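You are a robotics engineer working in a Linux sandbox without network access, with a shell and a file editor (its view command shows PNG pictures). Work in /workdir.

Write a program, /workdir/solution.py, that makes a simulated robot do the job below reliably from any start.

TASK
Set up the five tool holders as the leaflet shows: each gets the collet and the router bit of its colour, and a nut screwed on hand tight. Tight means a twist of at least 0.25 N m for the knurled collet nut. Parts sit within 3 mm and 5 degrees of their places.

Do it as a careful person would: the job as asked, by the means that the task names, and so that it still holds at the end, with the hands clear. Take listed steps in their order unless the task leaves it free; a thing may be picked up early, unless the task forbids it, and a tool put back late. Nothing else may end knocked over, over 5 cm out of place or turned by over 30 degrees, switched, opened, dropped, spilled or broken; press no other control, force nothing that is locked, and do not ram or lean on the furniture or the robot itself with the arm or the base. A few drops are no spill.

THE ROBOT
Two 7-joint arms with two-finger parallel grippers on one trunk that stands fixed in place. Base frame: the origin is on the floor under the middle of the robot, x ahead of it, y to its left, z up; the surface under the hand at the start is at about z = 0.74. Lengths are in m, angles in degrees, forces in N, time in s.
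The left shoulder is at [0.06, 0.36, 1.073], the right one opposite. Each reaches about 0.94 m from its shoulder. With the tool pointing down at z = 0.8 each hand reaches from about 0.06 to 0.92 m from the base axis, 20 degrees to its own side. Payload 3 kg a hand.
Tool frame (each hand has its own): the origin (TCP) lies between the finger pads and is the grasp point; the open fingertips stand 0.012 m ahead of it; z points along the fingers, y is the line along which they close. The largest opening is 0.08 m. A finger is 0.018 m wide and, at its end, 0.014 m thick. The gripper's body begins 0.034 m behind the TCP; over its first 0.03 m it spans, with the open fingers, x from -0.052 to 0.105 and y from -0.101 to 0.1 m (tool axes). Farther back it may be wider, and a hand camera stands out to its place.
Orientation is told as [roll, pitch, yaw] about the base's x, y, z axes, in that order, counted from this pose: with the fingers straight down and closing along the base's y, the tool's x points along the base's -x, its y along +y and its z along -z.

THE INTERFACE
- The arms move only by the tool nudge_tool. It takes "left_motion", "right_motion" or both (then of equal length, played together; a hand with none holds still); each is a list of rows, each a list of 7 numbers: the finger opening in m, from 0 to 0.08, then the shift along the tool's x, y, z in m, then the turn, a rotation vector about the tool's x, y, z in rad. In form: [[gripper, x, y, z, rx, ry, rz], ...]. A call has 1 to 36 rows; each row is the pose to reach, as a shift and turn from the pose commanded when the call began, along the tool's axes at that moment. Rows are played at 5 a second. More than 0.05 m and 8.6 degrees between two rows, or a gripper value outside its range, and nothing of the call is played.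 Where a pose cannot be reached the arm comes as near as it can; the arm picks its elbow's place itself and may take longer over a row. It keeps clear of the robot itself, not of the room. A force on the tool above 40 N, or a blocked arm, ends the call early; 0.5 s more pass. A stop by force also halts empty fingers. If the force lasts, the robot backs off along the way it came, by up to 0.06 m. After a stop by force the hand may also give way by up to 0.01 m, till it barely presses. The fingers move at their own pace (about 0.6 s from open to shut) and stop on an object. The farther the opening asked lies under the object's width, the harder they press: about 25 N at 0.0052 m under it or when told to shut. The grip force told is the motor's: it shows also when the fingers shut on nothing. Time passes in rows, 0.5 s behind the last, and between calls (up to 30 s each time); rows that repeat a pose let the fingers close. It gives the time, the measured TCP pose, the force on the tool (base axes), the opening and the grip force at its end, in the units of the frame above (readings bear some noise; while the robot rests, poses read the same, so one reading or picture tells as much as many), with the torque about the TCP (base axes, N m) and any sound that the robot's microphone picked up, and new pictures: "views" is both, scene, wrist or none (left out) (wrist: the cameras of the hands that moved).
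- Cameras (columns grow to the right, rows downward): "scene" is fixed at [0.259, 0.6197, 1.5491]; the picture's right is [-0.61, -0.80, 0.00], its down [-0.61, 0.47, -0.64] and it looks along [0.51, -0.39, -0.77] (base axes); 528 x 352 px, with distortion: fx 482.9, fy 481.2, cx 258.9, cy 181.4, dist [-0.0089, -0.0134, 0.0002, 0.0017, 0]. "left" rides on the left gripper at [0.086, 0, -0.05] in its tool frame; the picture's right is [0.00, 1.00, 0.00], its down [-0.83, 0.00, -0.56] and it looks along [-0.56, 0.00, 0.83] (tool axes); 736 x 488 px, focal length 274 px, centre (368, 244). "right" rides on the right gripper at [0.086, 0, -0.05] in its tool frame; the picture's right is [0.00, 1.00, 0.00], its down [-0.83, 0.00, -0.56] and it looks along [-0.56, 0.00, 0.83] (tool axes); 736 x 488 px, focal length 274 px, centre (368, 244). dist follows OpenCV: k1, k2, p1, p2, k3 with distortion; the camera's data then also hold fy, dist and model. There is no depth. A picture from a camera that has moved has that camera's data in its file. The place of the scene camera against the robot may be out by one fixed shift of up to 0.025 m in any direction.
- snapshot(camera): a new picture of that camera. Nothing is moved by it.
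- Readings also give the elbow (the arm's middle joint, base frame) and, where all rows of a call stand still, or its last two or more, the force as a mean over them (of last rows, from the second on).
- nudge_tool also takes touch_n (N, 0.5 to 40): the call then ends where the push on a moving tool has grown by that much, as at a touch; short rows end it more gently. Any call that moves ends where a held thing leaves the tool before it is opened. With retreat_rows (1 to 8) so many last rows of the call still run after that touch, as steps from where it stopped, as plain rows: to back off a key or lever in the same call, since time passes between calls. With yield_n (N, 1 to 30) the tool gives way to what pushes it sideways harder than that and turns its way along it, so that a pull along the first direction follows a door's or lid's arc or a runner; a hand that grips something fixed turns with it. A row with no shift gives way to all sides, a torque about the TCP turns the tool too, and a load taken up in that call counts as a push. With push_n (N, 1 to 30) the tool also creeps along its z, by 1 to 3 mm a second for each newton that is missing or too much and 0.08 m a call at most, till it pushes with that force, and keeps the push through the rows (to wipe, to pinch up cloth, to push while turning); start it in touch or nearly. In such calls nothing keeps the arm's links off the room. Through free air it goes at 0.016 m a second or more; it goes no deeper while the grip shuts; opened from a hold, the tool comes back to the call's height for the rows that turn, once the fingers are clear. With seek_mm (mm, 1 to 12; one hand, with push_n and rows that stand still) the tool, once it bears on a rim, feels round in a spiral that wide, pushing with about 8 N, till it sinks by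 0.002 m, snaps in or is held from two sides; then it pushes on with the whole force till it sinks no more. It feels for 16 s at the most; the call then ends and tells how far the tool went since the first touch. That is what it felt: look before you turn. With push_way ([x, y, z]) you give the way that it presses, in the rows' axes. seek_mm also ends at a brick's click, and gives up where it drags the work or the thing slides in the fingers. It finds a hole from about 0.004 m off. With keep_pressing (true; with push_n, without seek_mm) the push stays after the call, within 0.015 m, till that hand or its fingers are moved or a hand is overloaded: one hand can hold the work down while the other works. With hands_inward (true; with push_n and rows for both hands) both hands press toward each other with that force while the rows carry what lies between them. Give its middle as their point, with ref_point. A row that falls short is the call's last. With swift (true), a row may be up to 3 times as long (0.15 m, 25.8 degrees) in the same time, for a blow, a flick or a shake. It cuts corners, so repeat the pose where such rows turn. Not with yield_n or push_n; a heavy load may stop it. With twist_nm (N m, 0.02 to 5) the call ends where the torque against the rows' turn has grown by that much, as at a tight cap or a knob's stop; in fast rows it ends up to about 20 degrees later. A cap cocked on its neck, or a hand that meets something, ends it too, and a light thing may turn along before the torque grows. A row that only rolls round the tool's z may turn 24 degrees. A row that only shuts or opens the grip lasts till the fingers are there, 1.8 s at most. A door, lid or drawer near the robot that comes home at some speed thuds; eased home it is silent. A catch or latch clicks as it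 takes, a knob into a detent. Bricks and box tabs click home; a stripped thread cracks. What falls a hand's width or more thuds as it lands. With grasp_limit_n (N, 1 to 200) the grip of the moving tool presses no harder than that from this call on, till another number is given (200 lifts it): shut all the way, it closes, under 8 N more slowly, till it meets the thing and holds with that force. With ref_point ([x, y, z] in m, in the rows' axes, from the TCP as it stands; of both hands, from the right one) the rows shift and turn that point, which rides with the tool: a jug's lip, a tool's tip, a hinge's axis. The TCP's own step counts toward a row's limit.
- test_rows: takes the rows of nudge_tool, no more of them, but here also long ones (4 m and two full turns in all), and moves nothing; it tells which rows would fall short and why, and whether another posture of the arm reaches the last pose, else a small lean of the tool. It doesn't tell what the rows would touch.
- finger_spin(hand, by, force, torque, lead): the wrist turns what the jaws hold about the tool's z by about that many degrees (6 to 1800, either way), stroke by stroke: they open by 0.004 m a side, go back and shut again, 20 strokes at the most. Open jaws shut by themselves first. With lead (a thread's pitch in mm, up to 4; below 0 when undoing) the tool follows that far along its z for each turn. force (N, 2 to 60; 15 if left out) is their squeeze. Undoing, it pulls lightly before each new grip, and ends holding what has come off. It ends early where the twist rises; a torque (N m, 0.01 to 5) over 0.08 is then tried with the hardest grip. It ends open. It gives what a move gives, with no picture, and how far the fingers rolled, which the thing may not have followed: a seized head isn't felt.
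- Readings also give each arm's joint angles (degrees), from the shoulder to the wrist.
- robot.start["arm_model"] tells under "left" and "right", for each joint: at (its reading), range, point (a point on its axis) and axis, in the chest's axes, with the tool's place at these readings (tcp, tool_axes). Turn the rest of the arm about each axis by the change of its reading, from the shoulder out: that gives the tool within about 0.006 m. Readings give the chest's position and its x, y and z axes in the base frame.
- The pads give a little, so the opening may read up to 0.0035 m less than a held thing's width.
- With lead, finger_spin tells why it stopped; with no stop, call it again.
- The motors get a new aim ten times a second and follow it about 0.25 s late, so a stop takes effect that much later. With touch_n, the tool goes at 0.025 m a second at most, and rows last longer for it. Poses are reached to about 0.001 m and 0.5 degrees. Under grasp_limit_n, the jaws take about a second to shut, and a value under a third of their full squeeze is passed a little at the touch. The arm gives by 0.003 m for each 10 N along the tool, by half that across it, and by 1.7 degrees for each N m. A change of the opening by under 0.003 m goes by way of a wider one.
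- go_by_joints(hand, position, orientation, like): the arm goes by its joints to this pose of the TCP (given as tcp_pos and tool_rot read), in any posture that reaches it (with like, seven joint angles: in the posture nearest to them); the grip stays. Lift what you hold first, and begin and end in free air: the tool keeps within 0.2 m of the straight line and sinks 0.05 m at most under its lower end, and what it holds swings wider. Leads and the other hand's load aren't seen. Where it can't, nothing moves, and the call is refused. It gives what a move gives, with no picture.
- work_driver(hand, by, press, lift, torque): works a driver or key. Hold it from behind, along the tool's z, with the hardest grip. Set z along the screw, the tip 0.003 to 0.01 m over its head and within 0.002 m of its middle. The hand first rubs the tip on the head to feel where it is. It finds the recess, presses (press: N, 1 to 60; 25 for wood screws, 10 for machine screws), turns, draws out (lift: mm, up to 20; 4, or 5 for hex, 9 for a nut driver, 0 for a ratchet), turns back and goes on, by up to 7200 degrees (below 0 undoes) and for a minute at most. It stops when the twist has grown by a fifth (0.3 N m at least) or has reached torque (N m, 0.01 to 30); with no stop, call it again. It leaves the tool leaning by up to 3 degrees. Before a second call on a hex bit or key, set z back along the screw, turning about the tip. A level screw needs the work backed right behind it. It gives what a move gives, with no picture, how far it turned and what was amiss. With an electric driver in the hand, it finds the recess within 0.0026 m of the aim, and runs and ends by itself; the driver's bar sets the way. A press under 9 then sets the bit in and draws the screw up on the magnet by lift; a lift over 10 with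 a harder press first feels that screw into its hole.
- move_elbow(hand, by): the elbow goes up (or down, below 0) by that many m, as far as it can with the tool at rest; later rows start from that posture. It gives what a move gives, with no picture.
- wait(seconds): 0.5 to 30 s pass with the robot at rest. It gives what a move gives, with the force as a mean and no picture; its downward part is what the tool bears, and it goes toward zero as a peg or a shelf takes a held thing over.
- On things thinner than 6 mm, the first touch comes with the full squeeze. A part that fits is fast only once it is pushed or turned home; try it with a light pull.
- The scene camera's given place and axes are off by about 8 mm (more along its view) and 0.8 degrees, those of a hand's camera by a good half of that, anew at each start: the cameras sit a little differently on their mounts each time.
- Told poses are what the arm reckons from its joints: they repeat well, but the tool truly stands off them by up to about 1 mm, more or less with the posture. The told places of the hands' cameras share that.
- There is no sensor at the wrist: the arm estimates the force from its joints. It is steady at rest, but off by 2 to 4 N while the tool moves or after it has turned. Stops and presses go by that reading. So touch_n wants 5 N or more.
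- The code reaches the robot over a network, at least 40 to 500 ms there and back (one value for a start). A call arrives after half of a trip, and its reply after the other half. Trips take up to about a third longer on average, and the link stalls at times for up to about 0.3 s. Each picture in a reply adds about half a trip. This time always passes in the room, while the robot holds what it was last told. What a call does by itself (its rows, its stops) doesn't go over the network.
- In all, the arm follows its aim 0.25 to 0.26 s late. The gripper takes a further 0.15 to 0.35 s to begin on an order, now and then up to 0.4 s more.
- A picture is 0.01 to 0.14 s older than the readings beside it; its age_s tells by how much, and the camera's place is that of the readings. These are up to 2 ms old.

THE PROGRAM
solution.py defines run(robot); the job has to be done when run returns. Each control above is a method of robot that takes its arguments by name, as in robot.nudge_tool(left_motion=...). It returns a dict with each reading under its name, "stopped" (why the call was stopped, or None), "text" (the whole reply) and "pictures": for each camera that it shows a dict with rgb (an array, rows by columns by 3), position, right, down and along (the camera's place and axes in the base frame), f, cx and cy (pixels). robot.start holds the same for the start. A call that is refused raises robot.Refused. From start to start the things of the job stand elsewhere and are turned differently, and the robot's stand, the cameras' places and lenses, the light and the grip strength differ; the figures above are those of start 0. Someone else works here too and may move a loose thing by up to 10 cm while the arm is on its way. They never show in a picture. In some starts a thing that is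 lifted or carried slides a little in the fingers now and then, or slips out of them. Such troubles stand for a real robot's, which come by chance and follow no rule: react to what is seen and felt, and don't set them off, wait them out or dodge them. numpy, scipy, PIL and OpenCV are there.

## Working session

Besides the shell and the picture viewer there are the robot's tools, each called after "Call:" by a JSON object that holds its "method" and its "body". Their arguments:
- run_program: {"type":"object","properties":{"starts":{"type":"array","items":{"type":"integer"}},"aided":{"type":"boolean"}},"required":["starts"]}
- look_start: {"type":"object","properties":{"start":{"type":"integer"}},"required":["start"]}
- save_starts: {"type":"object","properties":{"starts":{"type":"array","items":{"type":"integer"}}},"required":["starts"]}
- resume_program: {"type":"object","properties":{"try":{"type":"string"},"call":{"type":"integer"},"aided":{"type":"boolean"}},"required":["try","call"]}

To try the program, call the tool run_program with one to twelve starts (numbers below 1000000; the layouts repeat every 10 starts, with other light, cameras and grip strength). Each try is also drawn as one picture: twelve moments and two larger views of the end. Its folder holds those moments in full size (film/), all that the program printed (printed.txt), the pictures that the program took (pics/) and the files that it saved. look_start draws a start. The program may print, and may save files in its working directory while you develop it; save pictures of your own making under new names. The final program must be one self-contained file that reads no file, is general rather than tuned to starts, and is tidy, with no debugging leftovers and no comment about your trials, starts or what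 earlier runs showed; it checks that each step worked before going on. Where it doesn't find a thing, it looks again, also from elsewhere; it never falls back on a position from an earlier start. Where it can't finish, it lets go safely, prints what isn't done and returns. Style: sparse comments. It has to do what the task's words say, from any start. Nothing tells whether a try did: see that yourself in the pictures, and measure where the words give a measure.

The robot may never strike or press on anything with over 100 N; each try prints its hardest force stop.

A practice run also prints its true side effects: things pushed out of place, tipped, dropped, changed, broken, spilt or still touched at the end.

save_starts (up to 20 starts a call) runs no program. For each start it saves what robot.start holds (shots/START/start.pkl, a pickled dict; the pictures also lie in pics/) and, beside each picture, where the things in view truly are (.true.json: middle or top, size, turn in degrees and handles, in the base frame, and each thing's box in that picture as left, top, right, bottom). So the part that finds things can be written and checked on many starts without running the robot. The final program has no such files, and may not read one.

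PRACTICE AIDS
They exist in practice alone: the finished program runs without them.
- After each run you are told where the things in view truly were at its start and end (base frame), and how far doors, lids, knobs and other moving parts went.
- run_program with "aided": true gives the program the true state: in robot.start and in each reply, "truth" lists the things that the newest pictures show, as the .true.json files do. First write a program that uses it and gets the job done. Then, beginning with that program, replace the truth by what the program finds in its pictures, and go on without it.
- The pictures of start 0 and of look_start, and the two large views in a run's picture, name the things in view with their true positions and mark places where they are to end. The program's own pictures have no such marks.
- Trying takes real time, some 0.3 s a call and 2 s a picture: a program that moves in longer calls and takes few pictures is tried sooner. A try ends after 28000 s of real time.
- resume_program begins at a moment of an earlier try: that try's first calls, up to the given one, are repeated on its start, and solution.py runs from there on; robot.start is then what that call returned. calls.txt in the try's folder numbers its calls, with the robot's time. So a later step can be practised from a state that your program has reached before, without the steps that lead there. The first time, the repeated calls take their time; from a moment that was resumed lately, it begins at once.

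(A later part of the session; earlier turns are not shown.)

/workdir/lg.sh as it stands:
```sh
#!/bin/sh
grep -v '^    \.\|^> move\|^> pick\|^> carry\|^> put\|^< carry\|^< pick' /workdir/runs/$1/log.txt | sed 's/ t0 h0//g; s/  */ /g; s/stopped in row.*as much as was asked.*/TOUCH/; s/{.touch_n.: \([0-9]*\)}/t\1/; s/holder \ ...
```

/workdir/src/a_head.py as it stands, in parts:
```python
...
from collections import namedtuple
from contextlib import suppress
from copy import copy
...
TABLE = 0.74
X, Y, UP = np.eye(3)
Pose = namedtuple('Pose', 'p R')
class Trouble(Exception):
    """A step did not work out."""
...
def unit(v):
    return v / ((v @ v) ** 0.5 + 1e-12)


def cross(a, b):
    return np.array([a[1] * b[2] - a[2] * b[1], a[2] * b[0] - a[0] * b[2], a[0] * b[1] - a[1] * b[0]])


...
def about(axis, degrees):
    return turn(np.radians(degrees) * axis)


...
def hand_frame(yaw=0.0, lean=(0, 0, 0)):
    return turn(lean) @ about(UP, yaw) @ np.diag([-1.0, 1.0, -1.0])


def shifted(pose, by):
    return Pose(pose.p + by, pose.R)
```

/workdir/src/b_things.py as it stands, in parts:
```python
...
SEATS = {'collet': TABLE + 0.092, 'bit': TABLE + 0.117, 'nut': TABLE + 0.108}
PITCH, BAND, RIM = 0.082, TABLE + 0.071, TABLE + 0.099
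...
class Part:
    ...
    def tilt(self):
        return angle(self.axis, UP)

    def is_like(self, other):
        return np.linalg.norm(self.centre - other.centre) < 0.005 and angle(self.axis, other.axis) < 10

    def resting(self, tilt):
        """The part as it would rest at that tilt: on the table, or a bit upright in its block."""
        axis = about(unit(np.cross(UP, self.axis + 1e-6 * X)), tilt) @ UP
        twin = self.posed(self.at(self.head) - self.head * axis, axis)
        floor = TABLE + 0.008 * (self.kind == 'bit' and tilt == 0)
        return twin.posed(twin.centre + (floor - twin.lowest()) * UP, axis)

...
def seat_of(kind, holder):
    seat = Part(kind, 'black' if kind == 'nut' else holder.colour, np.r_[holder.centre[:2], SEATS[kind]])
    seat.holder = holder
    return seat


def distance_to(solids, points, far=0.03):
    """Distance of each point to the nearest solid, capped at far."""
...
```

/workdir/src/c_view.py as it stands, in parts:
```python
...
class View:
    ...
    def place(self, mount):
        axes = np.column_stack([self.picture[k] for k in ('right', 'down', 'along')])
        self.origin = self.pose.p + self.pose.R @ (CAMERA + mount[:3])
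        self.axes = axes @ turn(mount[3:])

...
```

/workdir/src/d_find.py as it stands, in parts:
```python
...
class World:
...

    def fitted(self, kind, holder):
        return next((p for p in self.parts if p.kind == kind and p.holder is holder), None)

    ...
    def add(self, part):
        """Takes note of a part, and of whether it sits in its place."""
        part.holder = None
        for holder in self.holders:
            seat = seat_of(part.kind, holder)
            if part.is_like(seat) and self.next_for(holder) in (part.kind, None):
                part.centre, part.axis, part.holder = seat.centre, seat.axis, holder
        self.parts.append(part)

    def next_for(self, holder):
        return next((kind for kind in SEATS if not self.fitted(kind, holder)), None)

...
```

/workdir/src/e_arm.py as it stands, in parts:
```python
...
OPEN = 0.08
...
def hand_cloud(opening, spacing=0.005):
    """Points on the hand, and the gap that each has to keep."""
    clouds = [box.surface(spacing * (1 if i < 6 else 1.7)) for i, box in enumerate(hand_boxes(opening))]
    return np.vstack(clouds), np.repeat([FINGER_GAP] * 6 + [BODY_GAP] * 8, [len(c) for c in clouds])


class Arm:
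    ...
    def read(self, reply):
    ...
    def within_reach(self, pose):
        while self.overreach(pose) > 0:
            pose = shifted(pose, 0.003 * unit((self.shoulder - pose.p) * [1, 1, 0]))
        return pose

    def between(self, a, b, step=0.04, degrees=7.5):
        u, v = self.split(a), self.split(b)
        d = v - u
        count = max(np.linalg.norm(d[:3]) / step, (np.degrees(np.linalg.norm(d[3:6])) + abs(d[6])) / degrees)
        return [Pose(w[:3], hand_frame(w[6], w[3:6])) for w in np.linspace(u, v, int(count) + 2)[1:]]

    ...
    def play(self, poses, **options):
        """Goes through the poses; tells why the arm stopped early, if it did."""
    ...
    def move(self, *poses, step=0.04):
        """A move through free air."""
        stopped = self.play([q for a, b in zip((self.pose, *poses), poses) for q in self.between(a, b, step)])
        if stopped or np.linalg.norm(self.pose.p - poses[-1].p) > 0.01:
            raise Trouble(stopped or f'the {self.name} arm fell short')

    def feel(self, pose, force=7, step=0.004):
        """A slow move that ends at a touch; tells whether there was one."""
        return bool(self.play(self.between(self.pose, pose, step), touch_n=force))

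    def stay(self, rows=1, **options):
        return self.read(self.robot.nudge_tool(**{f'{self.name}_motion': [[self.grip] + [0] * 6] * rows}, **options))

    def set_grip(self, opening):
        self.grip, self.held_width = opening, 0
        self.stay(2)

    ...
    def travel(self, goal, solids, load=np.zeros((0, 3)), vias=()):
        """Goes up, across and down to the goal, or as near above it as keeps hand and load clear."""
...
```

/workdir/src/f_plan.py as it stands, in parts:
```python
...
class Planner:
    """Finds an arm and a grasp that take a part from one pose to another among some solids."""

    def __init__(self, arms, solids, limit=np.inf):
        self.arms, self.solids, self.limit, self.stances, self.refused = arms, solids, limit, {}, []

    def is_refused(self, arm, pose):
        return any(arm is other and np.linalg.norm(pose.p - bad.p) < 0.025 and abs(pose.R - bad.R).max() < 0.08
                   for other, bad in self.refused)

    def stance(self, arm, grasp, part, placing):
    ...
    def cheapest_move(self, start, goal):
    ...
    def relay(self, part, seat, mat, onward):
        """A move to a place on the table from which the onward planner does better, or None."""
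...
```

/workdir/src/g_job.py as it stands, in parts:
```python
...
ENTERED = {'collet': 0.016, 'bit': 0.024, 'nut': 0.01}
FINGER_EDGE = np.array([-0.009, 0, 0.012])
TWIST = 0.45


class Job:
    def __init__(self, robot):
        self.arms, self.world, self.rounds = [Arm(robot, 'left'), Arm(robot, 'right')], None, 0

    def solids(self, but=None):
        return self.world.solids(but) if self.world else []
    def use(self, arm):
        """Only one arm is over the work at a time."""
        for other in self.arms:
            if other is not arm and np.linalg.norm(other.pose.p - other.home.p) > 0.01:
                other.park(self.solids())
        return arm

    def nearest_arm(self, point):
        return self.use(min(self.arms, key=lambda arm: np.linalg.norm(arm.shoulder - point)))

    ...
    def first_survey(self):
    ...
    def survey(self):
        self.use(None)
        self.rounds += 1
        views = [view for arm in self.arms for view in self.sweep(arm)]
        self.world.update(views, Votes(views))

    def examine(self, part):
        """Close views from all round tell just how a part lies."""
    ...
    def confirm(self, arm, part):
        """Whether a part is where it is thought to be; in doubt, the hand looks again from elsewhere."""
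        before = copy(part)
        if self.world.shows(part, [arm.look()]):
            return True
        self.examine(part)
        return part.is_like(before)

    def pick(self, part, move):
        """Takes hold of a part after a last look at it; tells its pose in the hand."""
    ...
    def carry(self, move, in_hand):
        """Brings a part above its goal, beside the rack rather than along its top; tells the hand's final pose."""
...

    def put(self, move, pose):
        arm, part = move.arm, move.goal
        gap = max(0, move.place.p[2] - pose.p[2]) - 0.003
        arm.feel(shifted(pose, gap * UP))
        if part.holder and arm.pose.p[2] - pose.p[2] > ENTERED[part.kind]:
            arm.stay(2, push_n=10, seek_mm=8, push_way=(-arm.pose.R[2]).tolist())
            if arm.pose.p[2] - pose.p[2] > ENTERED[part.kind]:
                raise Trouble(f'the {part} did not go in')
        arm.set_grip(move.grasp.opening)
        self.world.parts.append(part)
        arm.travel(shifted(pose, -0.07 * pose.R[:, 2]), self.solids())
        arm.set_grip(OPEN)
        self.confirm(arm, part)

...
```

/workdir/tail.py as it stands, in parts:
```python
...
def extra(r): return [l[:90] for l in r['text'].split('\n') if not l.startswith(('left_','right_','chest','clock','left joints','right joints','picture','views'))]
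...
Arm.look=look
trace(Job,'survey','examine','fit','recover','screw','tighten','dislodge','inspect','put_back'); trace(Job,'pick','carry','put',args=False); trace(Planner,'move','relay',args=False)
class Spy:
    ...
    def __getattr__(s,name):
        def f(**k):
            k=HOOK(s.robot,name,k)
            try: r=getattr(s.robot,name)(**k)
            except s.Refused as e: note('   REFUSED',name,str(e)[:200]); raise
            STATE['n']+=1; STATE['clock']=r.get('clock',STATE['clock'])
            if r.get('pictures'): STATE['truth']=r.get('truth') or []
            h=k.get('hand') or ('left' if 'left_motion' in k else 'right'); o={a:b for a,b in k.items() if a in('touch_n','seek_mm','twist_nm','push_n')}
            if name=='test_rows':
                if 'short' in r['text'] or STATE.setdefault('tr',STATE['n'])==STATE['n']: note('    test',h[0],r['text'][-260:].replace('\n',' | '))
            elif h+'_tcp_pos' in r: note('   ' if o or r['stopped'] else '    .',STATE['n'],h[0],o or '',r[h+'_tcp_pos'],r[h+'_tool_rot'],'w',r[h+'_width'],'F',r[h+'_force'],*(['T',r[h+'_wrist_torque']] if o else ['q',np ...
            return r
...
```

```bash
cd /workdir; cp -r src src_old1; python - <<'E'
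import re
def sub(f,a,b):
    s=open(f).read(); assert s.count(a)==1,(f,a,s.count(a)); open(f,'w').write(s.replace(a,b))
sub('src/e_arm.py','''        """A move through free air."""
        stopped = self.play([q for a, b in zip((self.pose, *poses), poses) for q in self.between(a, b, step)])
        if stopped or np.linalg.norm(self.pose.p - poses[-1].p) > 0.01:
            raise Trouble(stopped or f'the {self.name} arm fell short')
''','''        """A move through free air; a small error at its end is made up for."""
        path = [q for a, b in zip((self.pose, *poses), poses) for q in self.between(a, b, step)]
        for rest in (path, path[-1:], path[-1:]):
            stopped = self.play(rest)
            if stopped or self.error(path[-1]) > 0.01:
                raise Trouble(stopped or f'the {self.name} arm fell short')
            if self.error(path[-1]) < 0.0015:
                return

    def error(self, pose):
        return np.linalg.norm(self.pose.p - pose.p)
''')
sub('src/d_find.py','''            if part.is_like(seat) and self.next_for(holder) in (part.kind, None):
''','''            if part.is_like(seat) and part.colour == seat.colour and part.kind == self.next_for(holder):
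''')
sub('src/d_find.py','''    def fitted(self, kind, holder):
''','''    def loose(self, kind):
        return [p for p in self.parts if p.kind == kind and not p.holder]

    def fitted(self, kind, holder):
''')
sub('src/f_plan.py','''    def __init__(self, arms, solids, limit=np.inf):
        self.arms, self.solids, self.limit, self.stances, self.refused = arms, solids, limit, {}, []

    def is_refused(self, arm, pose):
        return any(arm is other and np.linalg.norm(pose.p - bad.p) < 0.025 and abs(pose.R - bad.R).max() < 0.08
                   for other, bad in self.refused)
''','''    def __init__(self, arms, solids, refused, limit=np.inf):
        self.arms, self.solids, self.refused, self.limit, self.stances = arms, solids, refused, limit, {}

    def is_refused(self, arm, pose):
        return any(arm is other and np.linalg.norm(pose.p - bad.p) < 0.025 and abs(pose.R - bad.R).max() < 0.08
                   for other, bad in self.refused)
''')
s=open('src/g_job.py').read()
i=s.index('    def put(self, move, pose):')
s=s[:i]+'''    def insert(self, arm, pose, part, gap):
        """Lowers a part into its place, feeling for the way in if it lands on a rim."""
        def is_in():
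            return arm.pose.p[2] - pose.p[2] < ENTERED[part.kind]

        above = arm.pose
        for aside in (0, 0.004, -0.004):
            aside = aside * unit(cross(pose.R[:, 1], UP))
            if aside.any():
                arm.move(shifted(arm.pose, 0.005 * UP), shifted(above, aside))
            if not arm.feel(shifted(pose, gap * UP + aside)):
                return
            if not is_in():
                arm.feel(shifted(pose, gap * UP + aside), 12)
            if not is_in():
                arm.stay(2, push_n=10, seek_mm=8, push_way=(-arm.pose.R[2]).tolist())
            if is_in():
                return
        raise Trouble(f'the {part} did not go in')

    def put(self, move, in_hand):
        arm, part, pose = move.arm, move.goal, self.carry(move, in_hand)
        self.insert(arm, pose, part, max(0, move.place.p[2] - pose.p[2]) - 0.003)
        arm.set_grip(move.grasp.opening)
        self.world.parts.append(part)
        arm.travel(shifted(pose, -0.07 * pose.R[:, 2]), self.solids())
        arm.set_grip(OPEN)
        self.confirm(arm, part)

    def transfer(self, part, move):
        """A part that cannot be put in its place goes back where it came from."""
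        if in_hand := self.pick(part, move):
            try:
                self.put(move, in_hand)
            except Trouble:
                if not move.arm.held_width:
                    raise
                self.put(move._replace(place=move.pick, goal=part), in_hand)

    def run_down(self, arm, nut, strokes):
        """The bit bars a grip from above, so the shut fingertips roll the nut down its thread from the side."""
        R = hand_frame(0, -np.radians(20) * Y)

        def at(gap, along):
            return Pose(np.r_[nut.centre[:2], RIM + 0.006] + (-nut.radius - gap, along, 0) - R @ FINGER_EDGE, R)

        arm.travel(at(0.03, 0), self.solids())
        arm.set_grip(0)
        for _ in range(strokes):
            arm.move(at(0.006, arm.pose.p[1] - nut.centre[1]), at(0.006, -0.02), at(0.001, -0.02))
            stroke = [arm.pose] * 3 + arm.between(arm.pose, shifted(arm.pose, 0.046 * Y), 0.005)
            if arm.play(stroke, push_n=8, push_way=(X @ arm.pose.R).tolist(), touch_n=20):
                break
        arm.move(shifted(arm.pose, -0.02 * X))

    def tighten(self, arm, nut):
        """Turns the nut in a pinch from the side until the fingers slip over its corners; tells whether they do."""
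        middle = np.r_[nut.centre[:2], RIM + 0.005]
        pinch = Pose(middle - 0.012 * X, hand_frame(0, -np.radians(45) * Y))
        clear, points = shifted(pinch, -0.04 * pinch.R[:, 2]), hand_cloud(ROUND_NUT, 0.002)[0]

        def turned(pose, by):
            return Pose(middle + about(UP, by) @ (pose.p - middle), about(UP, by) @ pose.R)

        def room(way):
            for by in way * np.arange(6, 15, 0.5):
                pose = turned(pinch, by + way / 2)
                if distance_to(self.solids(nut), pose.p + points @ pose.R.T).min() < 0.0012:
                    break
            return by

        first, last, slips = room(1), room(-1), 0
        arm.set_grip(ROUND_NUT)
        arm.travel(clear, self.solids())
        arm.move(clear)
        if not arm.feel(pinch):
            for _ in range(7):
                arm.move(turned(pinch, first))
                arm.set_grip(0)
                widths = [arm.width]
                while len(widths) < 4 and abs(arm.width - 2 * nut.radius) < 0.004:
                    arm.play([turned(arm.pose, (last - first) * i / 9) for i in (1, 2, 3)], touch_n=20)
                    widths.append(arm.width)
                arm.set_grip(ROUND_NUT)
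                slips = slips + 1 if np.ptp(widths) > SLIP else 0
                if slips == 3:
                    break
            arm.move(pinch)
        arm.move(clear)
        return slips == 3

    def screw(self, holder):
        for strokes in (17, 5, 10):
            if holder in self.tight or not (nut := self.world.fitted('nut', holder)):
                return
            with self.recovering():
                arm = self.nearest_arm(nut.centre)
                self.run_down(arm, nut, strokes)
                if self.tighten(arm, nut):
                    self.tight.append(holder)

    def let_go(self):
        for arm in self.arms:
            if arm.error(arm.home) > 0.01:
                with suppress(Trouble):
                    if arm.held_width:
                        arm.feel(Pose(np.r_[arm.pose.p[:2], TABLE + 0.014], arm.pose.R))
                arm.set_grip(min(OPEN, max(arm.grip, arm.width + 0.01)))
                arm.play([arm.within_reach(shifted(arm.pose, z * UP)) for z in np.arange(0.01, 0.07, 0.01)])

    @contextmanager
    def recovering(self):
        """After any trouble the hands let go and the table is looked over anew."""
        try:
            yield
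        except Trouble:
            for _ in range(2):
                self.let_go()
                with suppress(Trouble):
                    return self.survey()

    def planner(self, part=None):
        return Planner(self.arms, self.solids(part), self.refused)

    def late_planner(self):
        """Plans plain moves for the time when all bits stand in their holders."""
        solids = [s for s in self.solids() if s.kind not in ('collet', 'bit')]
        return Planner(self.arms, solids + [seat_of('bit', h) for h in self.world.holders], self.refused, PLAIN)

    def share_nuts(self):
        """Which nut goes best on which holder, and whether by a plain move."""
        planner, nuts = self.late_planner(), self.world.loose('nut')
        holders = [h for h in self.world.holders if not self.world.fitted('nut', h)]
        costs = np.zeros((len(holders), len(nuts)))
        for (i, holder), (j, nut) in product(enumerate(holders), enumerate(nuts)):
            move = planner.cheapest_move(nut, seat_of('nut', holder))
            costs[i, j] = (move.cost if move else 3 * PLAIN) + np.linalg.norm(nut.centre - holder.centre)
        return {holders[i]: (nuts[j], costs[i, j] < 3 * PLAIN) for i, j in zip(*linear_sum_assignment(costs))}

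    def stage_nuts(self):
        """Nuts that the bits would put out of reach are brought nearer beforehand."""
        for holder, (nut, plain) in self.share_nuts().items():
            if not plain and nut in self.world.parts:
                with self.recovering():
                    self.use(None)
                    onward = self.late_planner()
                    onward.solids.remove(nut)
                    if move := self.planner(nut).relay(nut, seat_of('nut', holder), self.world.mat, onward):
                        self.transfer(nut, move)

    def part_for(self, kind, holder):
        if kind == 'nut':
            return self.share_nuts().get(holder, [None])[0]
        return next((p for p in self.world.loose(kind) if p.colour == holder.colour), None)

    def fit(self, kind, holder):
        """Moves a part to its seat, or at least to where it can be taken better."""
        if not (part := self.part_for(kind, holder)):
            raise Trouble(f'no {kind} was found for the {holder}')
        if part.tilt() > 1 or not part.is_like(part.resting(0)):
            self.examine(part)
        if not part.holder:
            self.use(None)
            planner, seat = self.planner(part), seat_of(kind, holder)
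            if not (move := planner.move(part, seat) or planner.relay(part, seat, self.world.mat, planner)):
                raise Trouble(f'the {part} cannot be gripped')
            self.transfer(part, move)

    def work(self):
        self.first_survey()
        self.stage_nuts()
        for kind in SEATS:
            for holder in 2 * [h for h in self.world.holders for _ in range(4)]:
                if self.world.next_for(holder) == kind:
                    with self.recovering():
                        self.fit(kind, holder)
                    self.screw(holder)

    def run(self):
        try:
            self.work()
            self.use(None)
        except Trouble as trouble:
            print('Stopped:', trouble)
            self.let_go()
        for holder in self.world.holders if self.world else ():
            if kind := self.world.next_for(holder):
                print(f'Not done: the {holder} has no {kind}.')
            elif holder not in self.tight:
                print(f'Not done: the nut of the {holder} is not tight.')


def run(robot):
    Job(robot).run()
'''
s=s.replace('''TWIST = 0.45
''','''ROUND_NUT, SLIP, PLAIN = 0.06, 0.00035, 2.5
''').replace('''self.rounds = [Arm(robot, 'left'), Arm(robot, 'right')], None, 0
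''','''self.rounds = [Arm(robot, 'left'), Arm(robot, 'right')], None, 0
        self.refused, self.tight = [], []
''').replace("np.linalg.norm(other.pose.p - other.home.p) > 0.01","other.error(other.home) > 0.01")
open('src/g_job.py','w').write(s)
sub('src/a_head.py','from contextlib import suppress','from contextlib import contextmanager, suppress')
sub('tail.py',"*([] if 'views' in k else extra(r)))","*(['STOPPED'] if r['stopped'] else []),*([] if 'views' in k else extra(r)))")
sub('tail.py',"'fit','recover','screw','tighten','dislodge','inspect','put_back'","'fit','let_go','run_down','tighten','dislodge','inspect','stage_nuts','share_nuts'")
E
./build.sh
```

```text
1422 solution.py
```

Call:
{"method": "run_program", "body": {"starts": [1,4,9,3], "aided": true}}

```text
start 1: the program ran to its end; ended at 3656 s after 1510 calls; force stops 2, the hardest at 40 N; side effects: collet green on the floor; picture: runs/028_start1/film.png
truly, at the start (base frame, m): collet middle [0.778, 0.254, 0.76], turned 149.0 degrees; spiral router bit middle [0.664, -0.159, 0.793], turned 164.0 degrees; collet middle [0.569, 0.21, 0.76], turned -56.0 degrees; ball nose router bit middle [0.706, -0.171, 0.793], turned -146.0 degrees; collet middle [0.791, 0.062, 0.76], turned 11.0 degrees; pointed router bit middle [0.579, -0.134, 0.793], turned -96.0 degrees; collet middle [0.613, 0.468, 0.76], turned 127.0 degrees; dovetail router bit middle [0.622, -0.147, 0.793], turned -46.0 degrees; collet middle [0.721, 0.363, 0.762], turned -9.0 degrees; straight router bit middle [0.749, -0.183, 0.793], turned 4.0 degrees; knurled collet nut middle [0.815, 0.485, 0.753], turned -101.0 degrees; knurled collet nut middle [0.617, -0.041, 0.753], turned 73.0 degrees; knurled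 collet nut middle [0.787, -0.301, 0.753], turned 125.0 degrees; knurled collet nut middle [0.867, -0.042, 0.753], turned 91.0 degrees; knurled collet nut middle [0.867, 0.16, 0.753], turned 178.0 degrees; router bit block middle [0.664, -0.159, 0.757], turned -106.0 degrees
truly, at the end (base frame, m): collet middle [0.72, 0.274, 0.832], turned 129.0 degrees; spiral router bit middle [0.72, 0.274, 0.857], turned -151.0 degrees; collet middle [0.721, 0.192, 0.832], turned -61.0 degrees; ball nose router bit middle [0.721, 0.192, 0.857], turned -117.0 degrees; collet middle [0.72, 0.11, 0.832], turned 136.0 degrees; pointed router bit middle [0.72, 0.11, 0.857], turned -70.0 degrees; dovetail router bit middle [0.622, -0.147, 0.793], turned -46.0 degrees; collet middle [0.743, 0.356, 0.754], turned -53.0 degrees; straight router bit middle [0.749, -0.183, 0.793], turned 4.0 degrees; knurled collet nut middle [0.72, 0.274, 0.843], turned 7.0 degrees; knurled collet nut middle [0.617, -0.041, 0.753], turned 73.0 degrees; knurled collet nut middle [0.787, -0.301, 0.753], turned 125.0 degrees; knurled collet nut middle [0.72, 0.11, 0.843], turned -110.0 degrees; knurled collet nut middle [0.72, 0.192, 0.843], turned -15.0 degrees; short purlin middle [0.66, -0.56, 0.75], turned 0.0 degrees; short purlin middle [0.66, -0.615, 0.75], turned 0.0 degrees
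Not done: the orange holder has no collet.
Not done: the green holder has no collet.

start 4: the program ran to its end; ended at 3374 s after 1251 calls; force stops 1, the hardest at 40 N; side effects: collet nut on the floor; picture: runs/028_start4/film.png
truly, at the start (base frame, m): collet middle [0.843, 0.24, 0.76], turned 19.0 degrees; spiral router bit middle [0.682, 0.008, 0.793], turned 179.0 degrees; collet middle [0.811, 0.685, 0.76], turned -25.0 degrees; ball nose router bit middle [0.726, 0.007, 0.793], turned -131.0 degrees; collet middle [0.883, 0.539, 0.76], turned -53.0 degrees; pointed router bit middle [0.594, 0.009, 0.793], turned -81.0 degrees; collet middle [0.847, 0.3, 0.76], turned 31.0 degrees; dovetail router bit middle [0.638, 0.009, 0.793], turned -31.0 degrees; collet middle [0.815, 0.409, 0.76], turned -116.0 degrees; straight router bit middle [0.77, 0.006, 0.793], turned 19.0 degrees; knurled collet nut middle [0.594, 0.317, 0.753], turned -95.0 degrees; knurled collet nut middle [0.711, 0.733, 0.753], turned 56.0 degrees; knurled collet nut middle [0.622, -0.108, 0.753], turned -66.0 degrees; knurled collet nut middle [0.572, 0.521, 0.753], turned 76.0 degrees; knurled collet nut middle [0.625, 0.116, 0.753], turned 120.0 degrees; router bit block middle [0.682, 0.008, 0.757], turned -91.0 degrees
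truly, at the end (base frame, m): collet middle [0.72, 0.474, 0.832], turned -1.0 degrees; spiral router bit middle [0.72, 0.474, 0.857], turned -141.0 degrees; collet middle [0.72, 0.392, 0.832], turned -45.0 degrees; ball nose router bit middle [0.72, 0.392, 0.857], turned -97.0 degrees; collet middle [0.72, 0.31, 0.832], turned -55.0 degrees; pointed router bit middle [0.72, 0.31, 0.857], turned -51.0 degrees; collet middle [0.72, 0.227, 0.832], turned 1.0 degrees; dovetail router bit middle [0.721, 0.227, 0.857], turned -11.0 degrees; collet middle [0.72, 0.145, 0.832], turned 26.0 degrees; straight router bit middle [0.72, 0.145, 0.857], turned 26.0 degrees; knurled collet nut middle [0.72, 0.474, 0.843], turned -155.0 degrees; knurled collet nut middle [0.72, 0.146, 0.843], turned 104.0 degrees; knurled collet nut middle [0.72, 0.392, 0.843], turned -110.0 degrees; knurled collet nut middle [0.72, 0.228, 0.843], turned -84.0 degrees; short purlin middle [0.66, -0.415, 0.75], turned 0.0 degrees; collet block middle [0.7, 0.605, 0.75], turned -90.0 degrees
Not done: the blue holder has no nut.

start 9: the program ran to its end; ended at 2358 s after 931 calls; force stops 0; side effects: none; picture: runs/028_start9/film.png
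truly, at the start (base frame, m): collet middle [0.701, 0.607, 0.76], turned -49.0 degrees; spiral router bit middle [0.704, -0.118, 0.793], turned 176.0 degrees; collet middle [0.818, 0.221, 0.76], turned 123.0 degrees; ball nose router bit middle [0.748, -0.121, 0.793], turned -134.0 degrees; collet middle [0.59, 0.272, 0.76], turned 24.0 degrees; pointed router bit middle [0.616, -0.111, 0.793], turned -84.0 degrees; collet middle [0.877, 0.45, 0.76], turned 80.0 degrees; dovetail router bit middle [0.66, -0.115, 0.793], turned -34.0 degrees; collet middle [0.885, 0.368, 0.76], turned -79.0 degrees; straight router bit middle [0.792, -0.124, 0.793], turned 16.0 degrees; knurled collet nut middle [0.612, 0.154, 0.753], turned -138.0 degrees; knurled collet nut middle [0.847, 0.139, 0.753], turned -31.0 degrees; knurled collet nut middle [0.599, 0.06, 0.753], turned 177.0 degrees; knurled collet nut middle [0.649, -0.208, 0.753], turned 152.0 degrees; knurled collet nut middle [0.868, 0.034, 0.753], turned -164.0 degrees; collet block middle [0.7, 0.505, 0.75], turned -90.0 degrees
truly, at the end (base frame, m): collet middle [0.72, 0.374, 0.832], turned -69.0 degrees; spiral router bit middle [0.72, 0.374, 0.857], turned -149.0 degrees; collet middle [0.72, 0.292, 0.832], turned -51.0 degrees; ball nose router bit middle [0.72, 0.292, 0.857], turned -117.0 degrees; collet middle [0.72, 0.21, 0.832], turned 19.0 degrees; pointed router bit middle [0.72, 0.209, 0.857], turned -59.0 degrees; dovetail router bit middle [0.721, 0.128, 0.857], turned -14.0 degrees; straight router bit middle [0.719, 0.045, 0.857], turned 26.0 degrees; knurled collet nut middle [0.72, 0.21, 0.843], turned 6.0 degrees; knurled collet nut middle [0.72, 0.292, 0.843], turned 133.0 degrees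; knurled collet nut middle [0.72, 0.128, 0.843], turned -25.0 degrees; knurled collet nut middle [0.72, 0.046, 0.843], turned -42.0 degrees; knurled collet nut middle [0.72, 0.374, 0.843], turned 55.0 degrees; short purlin middle [0.66, -0.515, 0.75], turned 0.0 degrees; short purlin middle [0.66, -0.46, 0.75], turned 0.0 degrees; collet block middle [0.7, 0.505, 0.75], turned -90.0 degrees

start 3: the program ran to its end; ended at 2603 s after 1120 calls; force stops 1, the hardest at 40 N; side effects: none; picture: runs/028_start3/film.png
truly, at the start (base frame, m): collet middle [0.686, 0.202, 0.76], turned 149.0 degrees; spiral router bit middle [0.711, -0.166, 0.793], turned 163.0 degrees; collet middle [0.901, 0.358, 0.76], turned 173.0 degrees; ball nose router bit middle [0.753, -0.178, 0.793], turned -147.0 degrees; collet middle [0.678, 0.531, 0.76], turned -123.0 degrees; pointed router bit middle [0.627, -0.14, 0.793], turned -97.0 degrees; collet middle [0.65, 0.292, 0.76], turned -93.0 degrees; dovetail router bit middle [0.669, -0.153, 0.793], turned -47.0 degrees; collet middle [0.658, 0.094, 0.76], turned -125.0 degrees; straight router bit middle [0.795, -0.191, 0.793], turned 3.0 degrees; knurled collet nut middle [0.787, 0.603, 0.753], turned -46.0 degrees; knurled collet nut middle [0.887, 0.291, 0.753], turned -89.0 degrees; knurled collet nut middle [0.622, 0.02, 0.753], turned 134.0 degrees; knurled collet nut middle [0.625, 0.375, 0.753], turned -81.0 degrees; knurled collet nut middle [0.875, 0.142, 0.753], turned -145.0 degrees; router bit block middle [0.711, -0.166, 0.757], turned -107.0 degrees
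truly, at the end (base frame, m): collet middle [0.77, 0.323, 0.832], turned 159.0 degrees; spiral router bit middle [0.769, 0.323, 0.857], turned -162.0 degrees; collet middle [0.77, 0.242, 0.832], turned -173.0 degrees; ball nose router bit middle [0.77, 0.243, 0.857], turned -117.0 degrees; collet middle [0.77, 0.16, 0.832], turned -152.0 degrees; pointed router bit middle [0.77, 0.16, 0.857], turned -71.0 degrees; collet middle [0.77, 0.078, 0.832], turned -107.0 degrees; dovetail router bit middle [0.77, 0.078, 0.857], turned -27.0 degrees; collet middle [0.77, -0.004, 0.832], turned -124.0 degrees; straight router bit middle [0.77, -0.004, 0.857], turned 13.0 degrees; knurled collet nut middle [0.77, 0.324, 0.843], turned 63.0 degrees; knurled collet nut middle [0.77, 0.16, 0.843], turned -153.0 degrees; knurled collet nut middle [0.77, 0.078, 0.843], turned -71.0 degrees; knurled collet nut middle [0.77, 0.242, 0.843], turned 46.0 degrees; knurled collet nut middle [0.876, 0.058, 0.753], turned -146.0 degrees; short purlin middle [0.71, -0.51, 0.75], turned 0.0 degrees
Not done: the orange holder has no nut.
```

```bash
cd /workdir; tail -qn1 runs/028_*/log.txt; grep -c TROUBLE runs/028_*/log.txt
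```

```text
END real 2507 clock 3655.9 calls 1510
END real 1958 clock 2603.3 calls 1120
END real 2156 clock 3374.1 calls 1251
END real 1638 clock 2357.6 calls 931
runs/028_start1/log.txt:26
runs/028_start3/log.txt:10
runs/028_start4/log.txt:21
runs/028_start9/log.txt:6
```

```bash
cd /workdir; for s in 1 4 9 3; do echo == $s; grep -h "TROUBLE" runs/028_start$s/log.txt | grep -v "^! fit\|^! put TROUBLE the part" | cut -c1-150 | uniq -c; grep -h "^! fit" runs/028_start$s/log.txt | cut -c1-100| uniq -c; done; ./lg.sh 028_start1 170 | head -90
```

```text
== 1
      2 ! carry TROUBLE the part slipped out of the fingers
      1 ! examine TROUBLE the blue collet is not where it was thought to be
      1 ! pick TROUBLE the blue collet is not where it was thought to be
      1 ! carry TROUBLE the part slipped out of the fingers
      1 ! fit TROUBLE the part slipped out of the fingers
      3 ! fit TROUBLE the orange collet cannot be gripped
      1 ! fit TROUBLE the part slipped out of the fingers
      3 ! fit TROUBLE no collet was found for the green holder
      1 ! fit TROUBLE the blue collet is not where it was thought to be
      4 ! fit TROUBLE the orange collet cannot be gripped
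      4 ! fit TROUBLE no collet was found for the green holder
      1 ! fit TROUBLE the part slipped out of the fingers
== 4
      5 ! carry TROUBLE the part slipped out of the fingers
      4 ! fit TROUBLE the part slipped out of the fingers
      2 ! fit TROUBLE no nut was found for the blue holder
      1 ! fit TROUBLE the part slipped out of the fingers
      4 ! fit TROUBLE no nut was found for the blue holder
== 9
      1 ! carry TROUBLE the part slipped out of the fingers
      3 ! put TROUBLE the yellow collet did not go in
      1 ! fit TROUBLE the part slipped out of the fingers
== 3
      1 ! examine TROUBLE the black nut is not where it was thought to be
      1 ! pick TROUBLE the black nut is not where it was thought to be
      8 ! fit TROUBLE the black nut cannot be gripped
 found <green collet [0.6141 0.4836 0.7564] t68 h-84> <orange collet [0.7214 0.3631 0.7633] t41 h97> missing []
> stage_nuts [call 54 clock 111.4 real 136]
> share_nuts [call 54 clock 111.4 real 136]
< share_nuts {<<run_path>.Part object at 0x7fc8f29da270>: (<<run_path>.Part object at 0x7fc8f 30s
> relay [call 54 clock 111.4 real 166]
 test l every row is in reach
< move Move(0.5 left g[0. 0. 0.015][0. 0. 0.] o0.07 pick[0.605 0.075 0.768][ 0. 0. -30.] place[0.7205 0.1096 0.872 ][ 0. 0. -30.] <black nut [0.7205 0.1096 0.848 ]>) 9s
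< move Move(2.0 right g[0. 0. 0.015][ 0. -30. 0.] o0.07 pick[ 0.8678 -0.0426 0.768 ][ 0. -30. 40.] place[0.605 0.075 0.77 ][ 0. -30. 40.] <black nut [0.605 0.075 0.753]>)
< relay Move(2.0 right g[0. 0. 0.015][ 0. -30. 0.] o0.07 pick[ 0.8678 -0.0426 0.768 ][ 0. -30. 40.] place[0.605 0.075 0.77 ][ 0. -30. 40.] <black nut [0.605 0.075 0.753]>
 shows True <black nut [ 0.8676 -0.0423 0.753 ]> moved [-0.2 0.3 0. ] q 0.86 err [ 0.6 -0.3 0. ] t0 y91.0 view 20
 63 r t7 [0.8678, -0.0425, 0.7674] [-0.1, -30.1, 40.1] w 0.0699 F [-0.1, 0.6, 0.1] T [-0.09, 0.15, 0.0]
 67 r t7 [0.6049, 0.0755, 0.7688] [0.2, -30.1, 39.9] w 0.0489 F [-0.5, -0.3, 0.5] T [-0.01, 0.07, 0.08]
 shows True <black nut [0.6051 0.0752 0.753 ]> moved [0.1 0.2 0. ] q 0.79 err [ 0.1 -0.8 0. ] t0 y90.0 view 21
> fit collet <orange holder> [call 71 clock 175.5 real 193]
> examine <orange collet [0.7214 0.3631 0.7633] t41 h97> [call 71 clock 175.5 real 193]
< move Move(1.1 left g[0. 0. 0.016][ 0. -5. 0.] o0.051 pick[0.7201 0.3736 0.7757][-4. 35. 91.] place[ 0.7205 -0.0544 0.849 ][ 0. -5. -30.] <orange collet [ 0.7205 -0.0544
 shows True <orange collet [0.7213 0.3632 0.7636] t41 h97> moved [ 0. -0. 0.] q 0.74 err [0.3 0.2 1.6] t40 y-9.0 view 26
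 94 l t7 [0.7203, 0.3739, 0.7758] [-4.1, 35.0, 90.5] w 0.051 F [-0.7, 0.8, -0.2] T [-0.14, -0.15, 0.09]
 96 l [0.6502, 0.3472, 0.8229] [-13.5, 28.5, 72.3] w 0.0 F [0.7, 0.8, -0.4] q [-14 31 10 117 44 39 34] STOPPED stopped in row 10 (left hand): the held thing left the tool
! carry TROUBLE the part slipped out of the fingers
! put TROUBLE the part slipped out of the fingers
! fit TROUBLE the part slipped out of the fingers
> let_go [call 96 clock 239.1 real 224]
> survey [call 98 clock 242.3 real 225]
 found <green collet [0.6134 0.467 0.76 ]> <orange collet [0.7468 0.3682 0.7544] t82 h-8> missing []
> fit collet <orange holder> [call 152 clock 348.1 real 287]
> examine <orange collet [0.7468 0.3682 0.7544] t82 h-8> [call 152 clock 348.1 real 287]
> relay [call 164 clock 392.6 real 311]
! fit TROUBLE the orange collet cannot be gripped
> let_go [call 164 clock 392.6 real 311]
> survey [call 164 clock 392.6 real 311]
 found <orange collet [0.7465 0.3681 0.7544] t82 h-8> missing []
> fit collet <orange holder> [call 216 clock 498.3 real 370]
> examine <orange collet [0.7465 0.3681 0.7544] t82 h-8> [call 216 clock 498.3 real 370]
> relay [call 228 clock 541.1 real 394]
! fit TROUBLE the orange collet cannot be gripped
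> let_go [call 228 clock 541.1 real 394]
> survey [call 228 clock 541.1 real 394]
 found <orange collet [0.7464 0.3668 0.7544] t82 h-5> missing []
> fit collet <orange holder> [call 278 clock 647.6 real 457]
> examine <orange collet [0.7464 0.3668 0.7544] t82 h-5> [call 278 clock 647.6 real 457]
> relay [call 290 clock 691.0 real 480]
! fit TROUBLE the orange collet cannot be gripped
> let_go [call 290 clock 691.0 real 481]
> survey [call 290 clock 691.0 real 481]
 found <orange collet [0.7469 0.3687 0.7544] t82 h-9> missing []
> fit collet <green holder> [call 341 clock 798.1 real 538]
< move Move(0.2 left g[0. 0. 0.016][0. 0. 0.] o0.051 pick[0.6135 0.4671 0.776 ][ 0. 0. 50.] place[0.7205 0.0276 0.849 ][ 0. 0. -25.] <green collet [0.7205 0.0276 0.832 ]>
 shows True <green collet [0.6135 0.4675 0.76 ]> moved [0. 0.4 0. ] q 0.72 err [ 0.5 -0.5 0. ] t0 y127.0 view 119
 348 l t7 [0.6135, 0.4679, 0.7757] [0.0, 0.1, 50.2] w 0.0504 F [-0.1, 0.9, -0.1] T [0.0, -0.03, 0.04]
 350 l [0.6162, 0.3841, 0.8143] [0.0, -0.2, 38.3] w 0.0 F [-0.1, -0.2, 0.4] q [ -9 26 6 125 -5 28 40] STOPPED heard: thud, thud, thud stopped in row 10 (left hand): the h
! carry TROUBLE the part slipped out of the fingers
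! put TROUBLE the part slipped out of the fingers
! fit TROUBLE the part slipped out of the fingers
> let_go [call 350 clock 820.2 real 548]
> survey [call 352 clock 823.5 real 549]
 found <orange collet [0.7446 0.3557 0.7544] t82 h-12> missing [('green', ['collet'])]
> fit collet <green holder> [call 406 clock 928.6 real 609]
! fit TROUBLE no collet was found for the green holder
> let_go [call 406 clock 928.6 real 609]
> survey [call 406 clock 928.6 real 609]
 found <orange collet [0.7443 0.3558 0.7544] t82 h-12> missing [('green', ['collet'])]
> fit collet <green holder> [call 459 clock 1041.2 real 673]
! fit TROUBLE no collet was found for the green holder
> let_go [call 459 clock 1041.2 real 673]
> survey [call 459 clock 1041.2 real 673]
 found <orange collet [0.7446 0.3559 0.7544] t82 h-12> missing [('green', ['collet'])]
> fit collet <green holder> [call 511 clock 1157.2 real 739]
! fit TROUBLE no collet was found for the green holder
> let_go [call 511 clock 1157.2 real 739]
> survey [call 511 clock 1157.2 real 739]
 found <orange collet [0.7448 0.3561 0.7544] t82 h-13> missing [('green', ['collet'])]
> fit collet <blue holder> [call 566 clock 1273.8 real 814]
< move Move(0.8 left g[0. 0. 0.016][ 0. -5. 0.] o0.051 pick[0.7911 0.0612 0.776 ][-0. -5. -5.] place[0.7205 0.1096 0.849 ][ -0. -5. -20.] <blue collet [0.7205 0.1096 0.83
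 shows False <blue collet [0.7911 0.0612 0.76 ]> moved [0. 0. 0.] q -0.14 err [-47.9 27.2 0. ] t0 y10.0 view 200
> examine <blue collet [0.7911 0.0612 0.76 ]> [call 571 clock 1298.0 real 829]
! examine TROUBLE the blue collet is not where it was thought to be
! pick TROUBLE the blue collet is not where it was thought to be
! fit TROUBLE the blue collet is not where it was thought to be
> let_go [call 579 clock 1319.4 real 847]
> survey [call 581 clock 1324.5 real 850]
 found <blue collet [0.8397 0.0335 0.76 ]> <orange collet [0.7447 0.3559 0.7544] t82 h-13> missing [('green', ['collet'])]
> fit collet <blue holder> [call 635 clock 1438.1 real 965]
< move Move(1.8 left g[0. 0. 0.016][ 0. 25. 0.] o0.051 pick[0.8397 0.0335 0.776 ][ 0. 25. 170.] place[0.7205 0.1096 0.849 ][ 0. 25. -65.] <blue collet [0.7205 0.1096 0.83
 shows True <blue collet [0.8392 0.0335 0.76 ]> moved [-0.5 0.1 0. ] q 0.73 err [ 0.2 -0.5 0. ] t0 y10.0 view 225
 642 l t7 [0.8392, 0.0335, 0.7759] [-0.1, 25.2, 169.7] w 0.051 F [-0.9, 1.0, -0.9] T [-0.15, -0.21, -0.1]
 646 l t7 [0.7205, 0.1096, 0.8556] [0.0, 25.1, -64.9] w 0.0303 F [-0.8, 2.8, 1.3] T [-0.43, -0.05, -0.04] STOPPED TOUCH
 shows True <blue collet [0.7205 0.1096 0.832 ]> moved [0. 0. 0.] q 0.75 err [ 0.5 -0.4 0. ] t0 y135.0 view 226
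> fit collet <yellow holder> [call 650 clock 1501.5 real 1016]
< move Move(0.1 left g[0. 0. 0.016][0. 0. 0.] o0.051 pick[0.5691 0.2091 0.776 ][ 0. 0. -15.] place[0.7205 0.1916 0.849 ][ 0. 0. -15.] <yellow collet [0.7205 0.1916 0.832 
```

```bash
cd /workdir; for s in 1 4 9; do echo == $s; awk '/^< move/{m=$0} /left the tool/{print substr(m,1,175); print prev2; print prev; print; d=1} /^  found/{if(d){print; d=0}} /^    /{prev2=prev; prev=$0}' runs/028_start$s/log.txt | sed 's/  */ /g; s/ q \[[^]]*\]//; s/(.* hand): the held.*//' | cut -c1-190; done
```

```text
== 1
< move Move(1.1 left g[0. 0. 0.016][ 0. -5. 0.] o0.051 pick[0.7201 0.3736 0.7757][-4. 35. 91.] place[ 0.7205 -0.0544 0.849 ][ 0. -5. -30.] <orange collet [ 0.7205 -0
 94 l {'touch_n': 7} [0.7203, 0.3739, 0.7758] [-4.1, 35.0, 90.5] w 0.051 F [-0.7, 0.8, -0.2] T [-0.14, -0.15, 0.09]
 . 95 l [0.7203, 0.3739, 0.7758] [-4.1, 35.0, 90.5] w 0.0297 F [-0.9, 0.5, 0.1]
 96 l [0.6502, 0.3472, 0.8229] [-13.5, 28.5, 72.3] w 0.0 F [0.7, 0.8, -0.4] STOPPED stopped in row 10 
 found <green collet [0.6134 0.467 0.76 ] t0 h0> <orange collet [0.7468 0.3682 0.7544] t82 h-8> missing []
< move Move(0.2 left g[0. 0. 0.016][0. 0. 0.] o0.051 pick[0.6135 0.4671 0.776 ][ 0. 0. 50.] place[0.7205 0.0276 0.849 ][ 0. 0. -25.] <green collet [0.7205 0.0276 0.8
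 348 l {'touch_n': 7} [0.6135, 0.4679, 0.7757] [0.0, 0.1, 50.2] w 0.0504 F [-0.1, 0.9, -0.1] T [0.0, -0.03, 0.04]
 . 349 l [0.6135, 0.4679, 0.7756] [0.0, 0.1, 50.2] w 0.0297 F [0.1, 0.7, -0.3]
 350 l [0.6162, 0.3841, 0.8143] [0.0, -0.2, 38.3] w 0.0 F [-0.1, -0.2, 0.4] STOPPED heard: thud, thud, thud stopped in row 10 
 found <orange collet [0.7446 0.3557 0.7544] t82 h-12> missing [('green', ['collet'])]
< move Move(1.0 left g[0. 0. 0.024][ 0. -15. 0.] o0.034 pick[ 0.7065 -0.1711 0.817 ][ -0. -15. -40.] place[0.7205 0.1916 0.882 ][ 0. -15. -15.] <yellow bit [0.7205 
 1173 l {'touch_n': 7} [0.707, -0.1719, 0.8182] [-0.3, -15.1, -39.9] w 0.0342 F [-1.4, -0.1, 1.3] T [0.12, -0.09, 0.16]
 . 1174 l [0.7071, -0.1718, 0.8182] [-0.2, -15.2, -39.9] w 0.0132 F [-1.4, 0.0, 1.1]
 1175 l [0.6903, -0.1605, 0.9221] [-0.2, -15.0, -38.9] w 0.0 F [-1.3, 0.4, 2.0] STOPPED stopped in row 8 
 found <yellow bit [ 0.7065 -0.1703 0.793 ] t0 h0> <orange collet [0.7445 0.356 0.7544] t82 h-12> missing [('green', ['collet'])]
== 4
< move Move(0.2 left g[0. 0. 0.024][ 0. -5. 0.] o0.04 pick[0.7693 0.0063 0.817 ][ -0. -5. -25.] place[0.7194 0.1453 0.882 ][ -0. -5. -20.] <orange bit [0.7194 0.1453 
 167 l {'touch_n': 7} [0.769, 0.0063, 0.8172] [-0.2, -4.9, -25.2] w 0.04 F [0.1, 0.7, -0.8] T [-0.11, -0.14, -0.04] stops so far: 1, the hardest at 40 N
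 . 168 l [0.7692, 0.0065, 0.8174] [-0.2, -4.9, -25.2] w 0.0202 F [0.4, 0.9, -1.7] stops so far: 1, the hardest at 40 N
 169 l [0.7932, 0.0508, 0.8581] [-0.1, -4.9, -24.2] w 0.0 F [1.5, -0.3, -0.7] STOPPED stops so far: 1, the hardest at 40 N stopped in row 8 
 found <orange bit [0.7694 0.0069 0.793 ] t0 h0> missing []
< move Move(0.5 left g[0. 0. 0.015][0. 0. 0.] o0.07 pick[ 0.6211 -0.1083 0.768 ][ 0. 0. -40.] place[0.7194 0.1453 0.872 ][ 0. 0. -30.] <black nut [0.7194 0.1453 0
 327 l {'touch_n': 7} [0.6216, -0.1088, 0.7685] [0.1, -0.1, -40.0] w 0.07 F [0.7, 0.8, -0.5] T [-0.11, 0.12, 0.08] stops so far: 1, the hardest at 40 N
 . 328 l [0.6216, -0.1088, 0.7678] [0.1, 0.0, -40.0] w 0.0496 F [-0.1, 1.2, 0.0] stops so far: 1, the hardest at 40 N
 329 l [0.6239, -0.0349, 0.8206] [0.0, 0.0, -37.8] w 0.0 F [0.7, 0.8, -0.3] STOPPED stops so far: 1, the hardest at 40 N stopped in row 11 
 found <black nut [ 0.6287 -0.0681 0.753 ] t0 h0> missing []
< move Move(0.6 left g[0. 0. 0.015][0. 0. 0.] o0.07 pick[0.5936 0.3174 0.768 ][ 0. 0. -5.] place[0.7195 0.3093 0.872 ][ 0. 0. -30.] <black nut [0.7195 0.3093 0.848 ]
 549 l {'touch_n': 7} [0.5936, 0.3172, 0.7682] [0.0, 0.1, -4.9] w 0.07 F [0.5, -1.2, 1.6] T [0.2, 0.29, 0.37] stops so far: 1, the hardest at 40 N
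 . 550 l [0.5936, 0.3173, 0.7685] [-0.2, 0.1, -4.9] w 0.0494 F [0.8, -0.9, 1.6] stops so far: 1, the hardest at 40 N
 551 l [0.6529, 0.3084, 0.8946] [0.0, -0.2, -17.1] w 0.0 F [0.3, -0.6, 0.7] STOPPED stops so far: 1, the hardest at 40 N stopped in row 12 
 found <black nut [0.6369 0.2272 0.753 ] t180 h52> missing []
< move Move(6.1 left g[ 0.003 0. -0.008][180. 30. 180.] o0.07 pick[0.6337 0.2287 0.761 ][ 0. -30. -15.] place[0.597 0.225 0.7698][ 0. 60. 180.] <black nut [0.605 0.
 649 l {'touch_n': 7} [0.6334, 0.2286, 0.7613] [0.1, -29.9, -15.3] w 0.0697 F [-0.9, -0.3, 0.3] T [-0.01, 0.01, -0.09] stops so far: 1, the hardest at 40 N
 . 650 l [0.6334, 0.2286, 0.7614] [0.1, -29.9, -15.3] w 0.049 F [-0.9, 0.1, 0.0] stops so far: 1, the hardest at 40 N
 651 l [0.6207, 0.2263, 0.8139] [38.4, -13.4, -80.0] w 0.0 F [1.9, 0.5, -3.6] STOPPED left hand out of reach, approached as far as the arm can: row 16 
 found missing [('black', ['nut'])]
< move Move(0.6 left g[0. 0. 0.015][0. 0. 0.] o0.07 pick[0.5716 0.5204 0.768 ][ 0. 0. 15.] place[0.7196 0.3913 0.872 ][ 0. 0. 25.] <black nut [0.7196 0.3913 0.848 ] t0
 821 l {'touch_n': 7} [0.5715, 0.5211, 0.7674] [0.2, 0.2, 15.1] w 0.0698 F [0.0, 0.7, 1.7] T [-0.17, -0.12, 0.03] stops so far: 1, the hardest at 40 N
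 . 822 l [0.5715, 0.5211, 0.7676] [0.2, 0.1, 15.1] w 0.0496 F [1.5, 0.9, 1.1] stops so far: 1, the hardest at 40 N
 823 l [0.6171, 0.4171, 0.7985] [-0.1, 0.0, 19.7] w 0.0 F [-0.4, 1.4, -0.5] STOPPED stops so far: 1, the hardest at 40 N stopped in row 13 
 found <black nut [0.5937 0.4513 0.753 ] t0 h0> missing [('black', ['nut'])]
== 9
< move Move(0.7 left g[0. 0. 0.016][0. 0. 0.] o0.051 pick[0.818 0.2201 0.776 ][ 0. 0. -160.] place[0.7198 0.2914 0.849 ][ 0. 0. -5.] <yellow collet [0.7198 0.2914
 147 l {'touch_n': 7} [0.8171, 0.2204, 0.7747] [0.0, 0.0, -160.2] w 0.0505 F [-1.7, -1.2, 2.1] T [0.12, -0.4, -0.02]
 . 148 l [0.8173, 0.2206, 0.7752] [0.0, 0.0, -159.8] w 0.0298 F [-1.2, 0.8, 1.6]
 149 l [0.8155, 0.2442, 0.8212] [0.1, 0.1, -137.1] w 0.0 F [-0.7, -0.1, 1.8] STOPPED stopped in row 9 
 found <red bit [ 0.7038 -0.1175 0.793 ] t0 h0> <yellow collet [0.8802 0.2258 0.7544] t82 h-30> missing []
```

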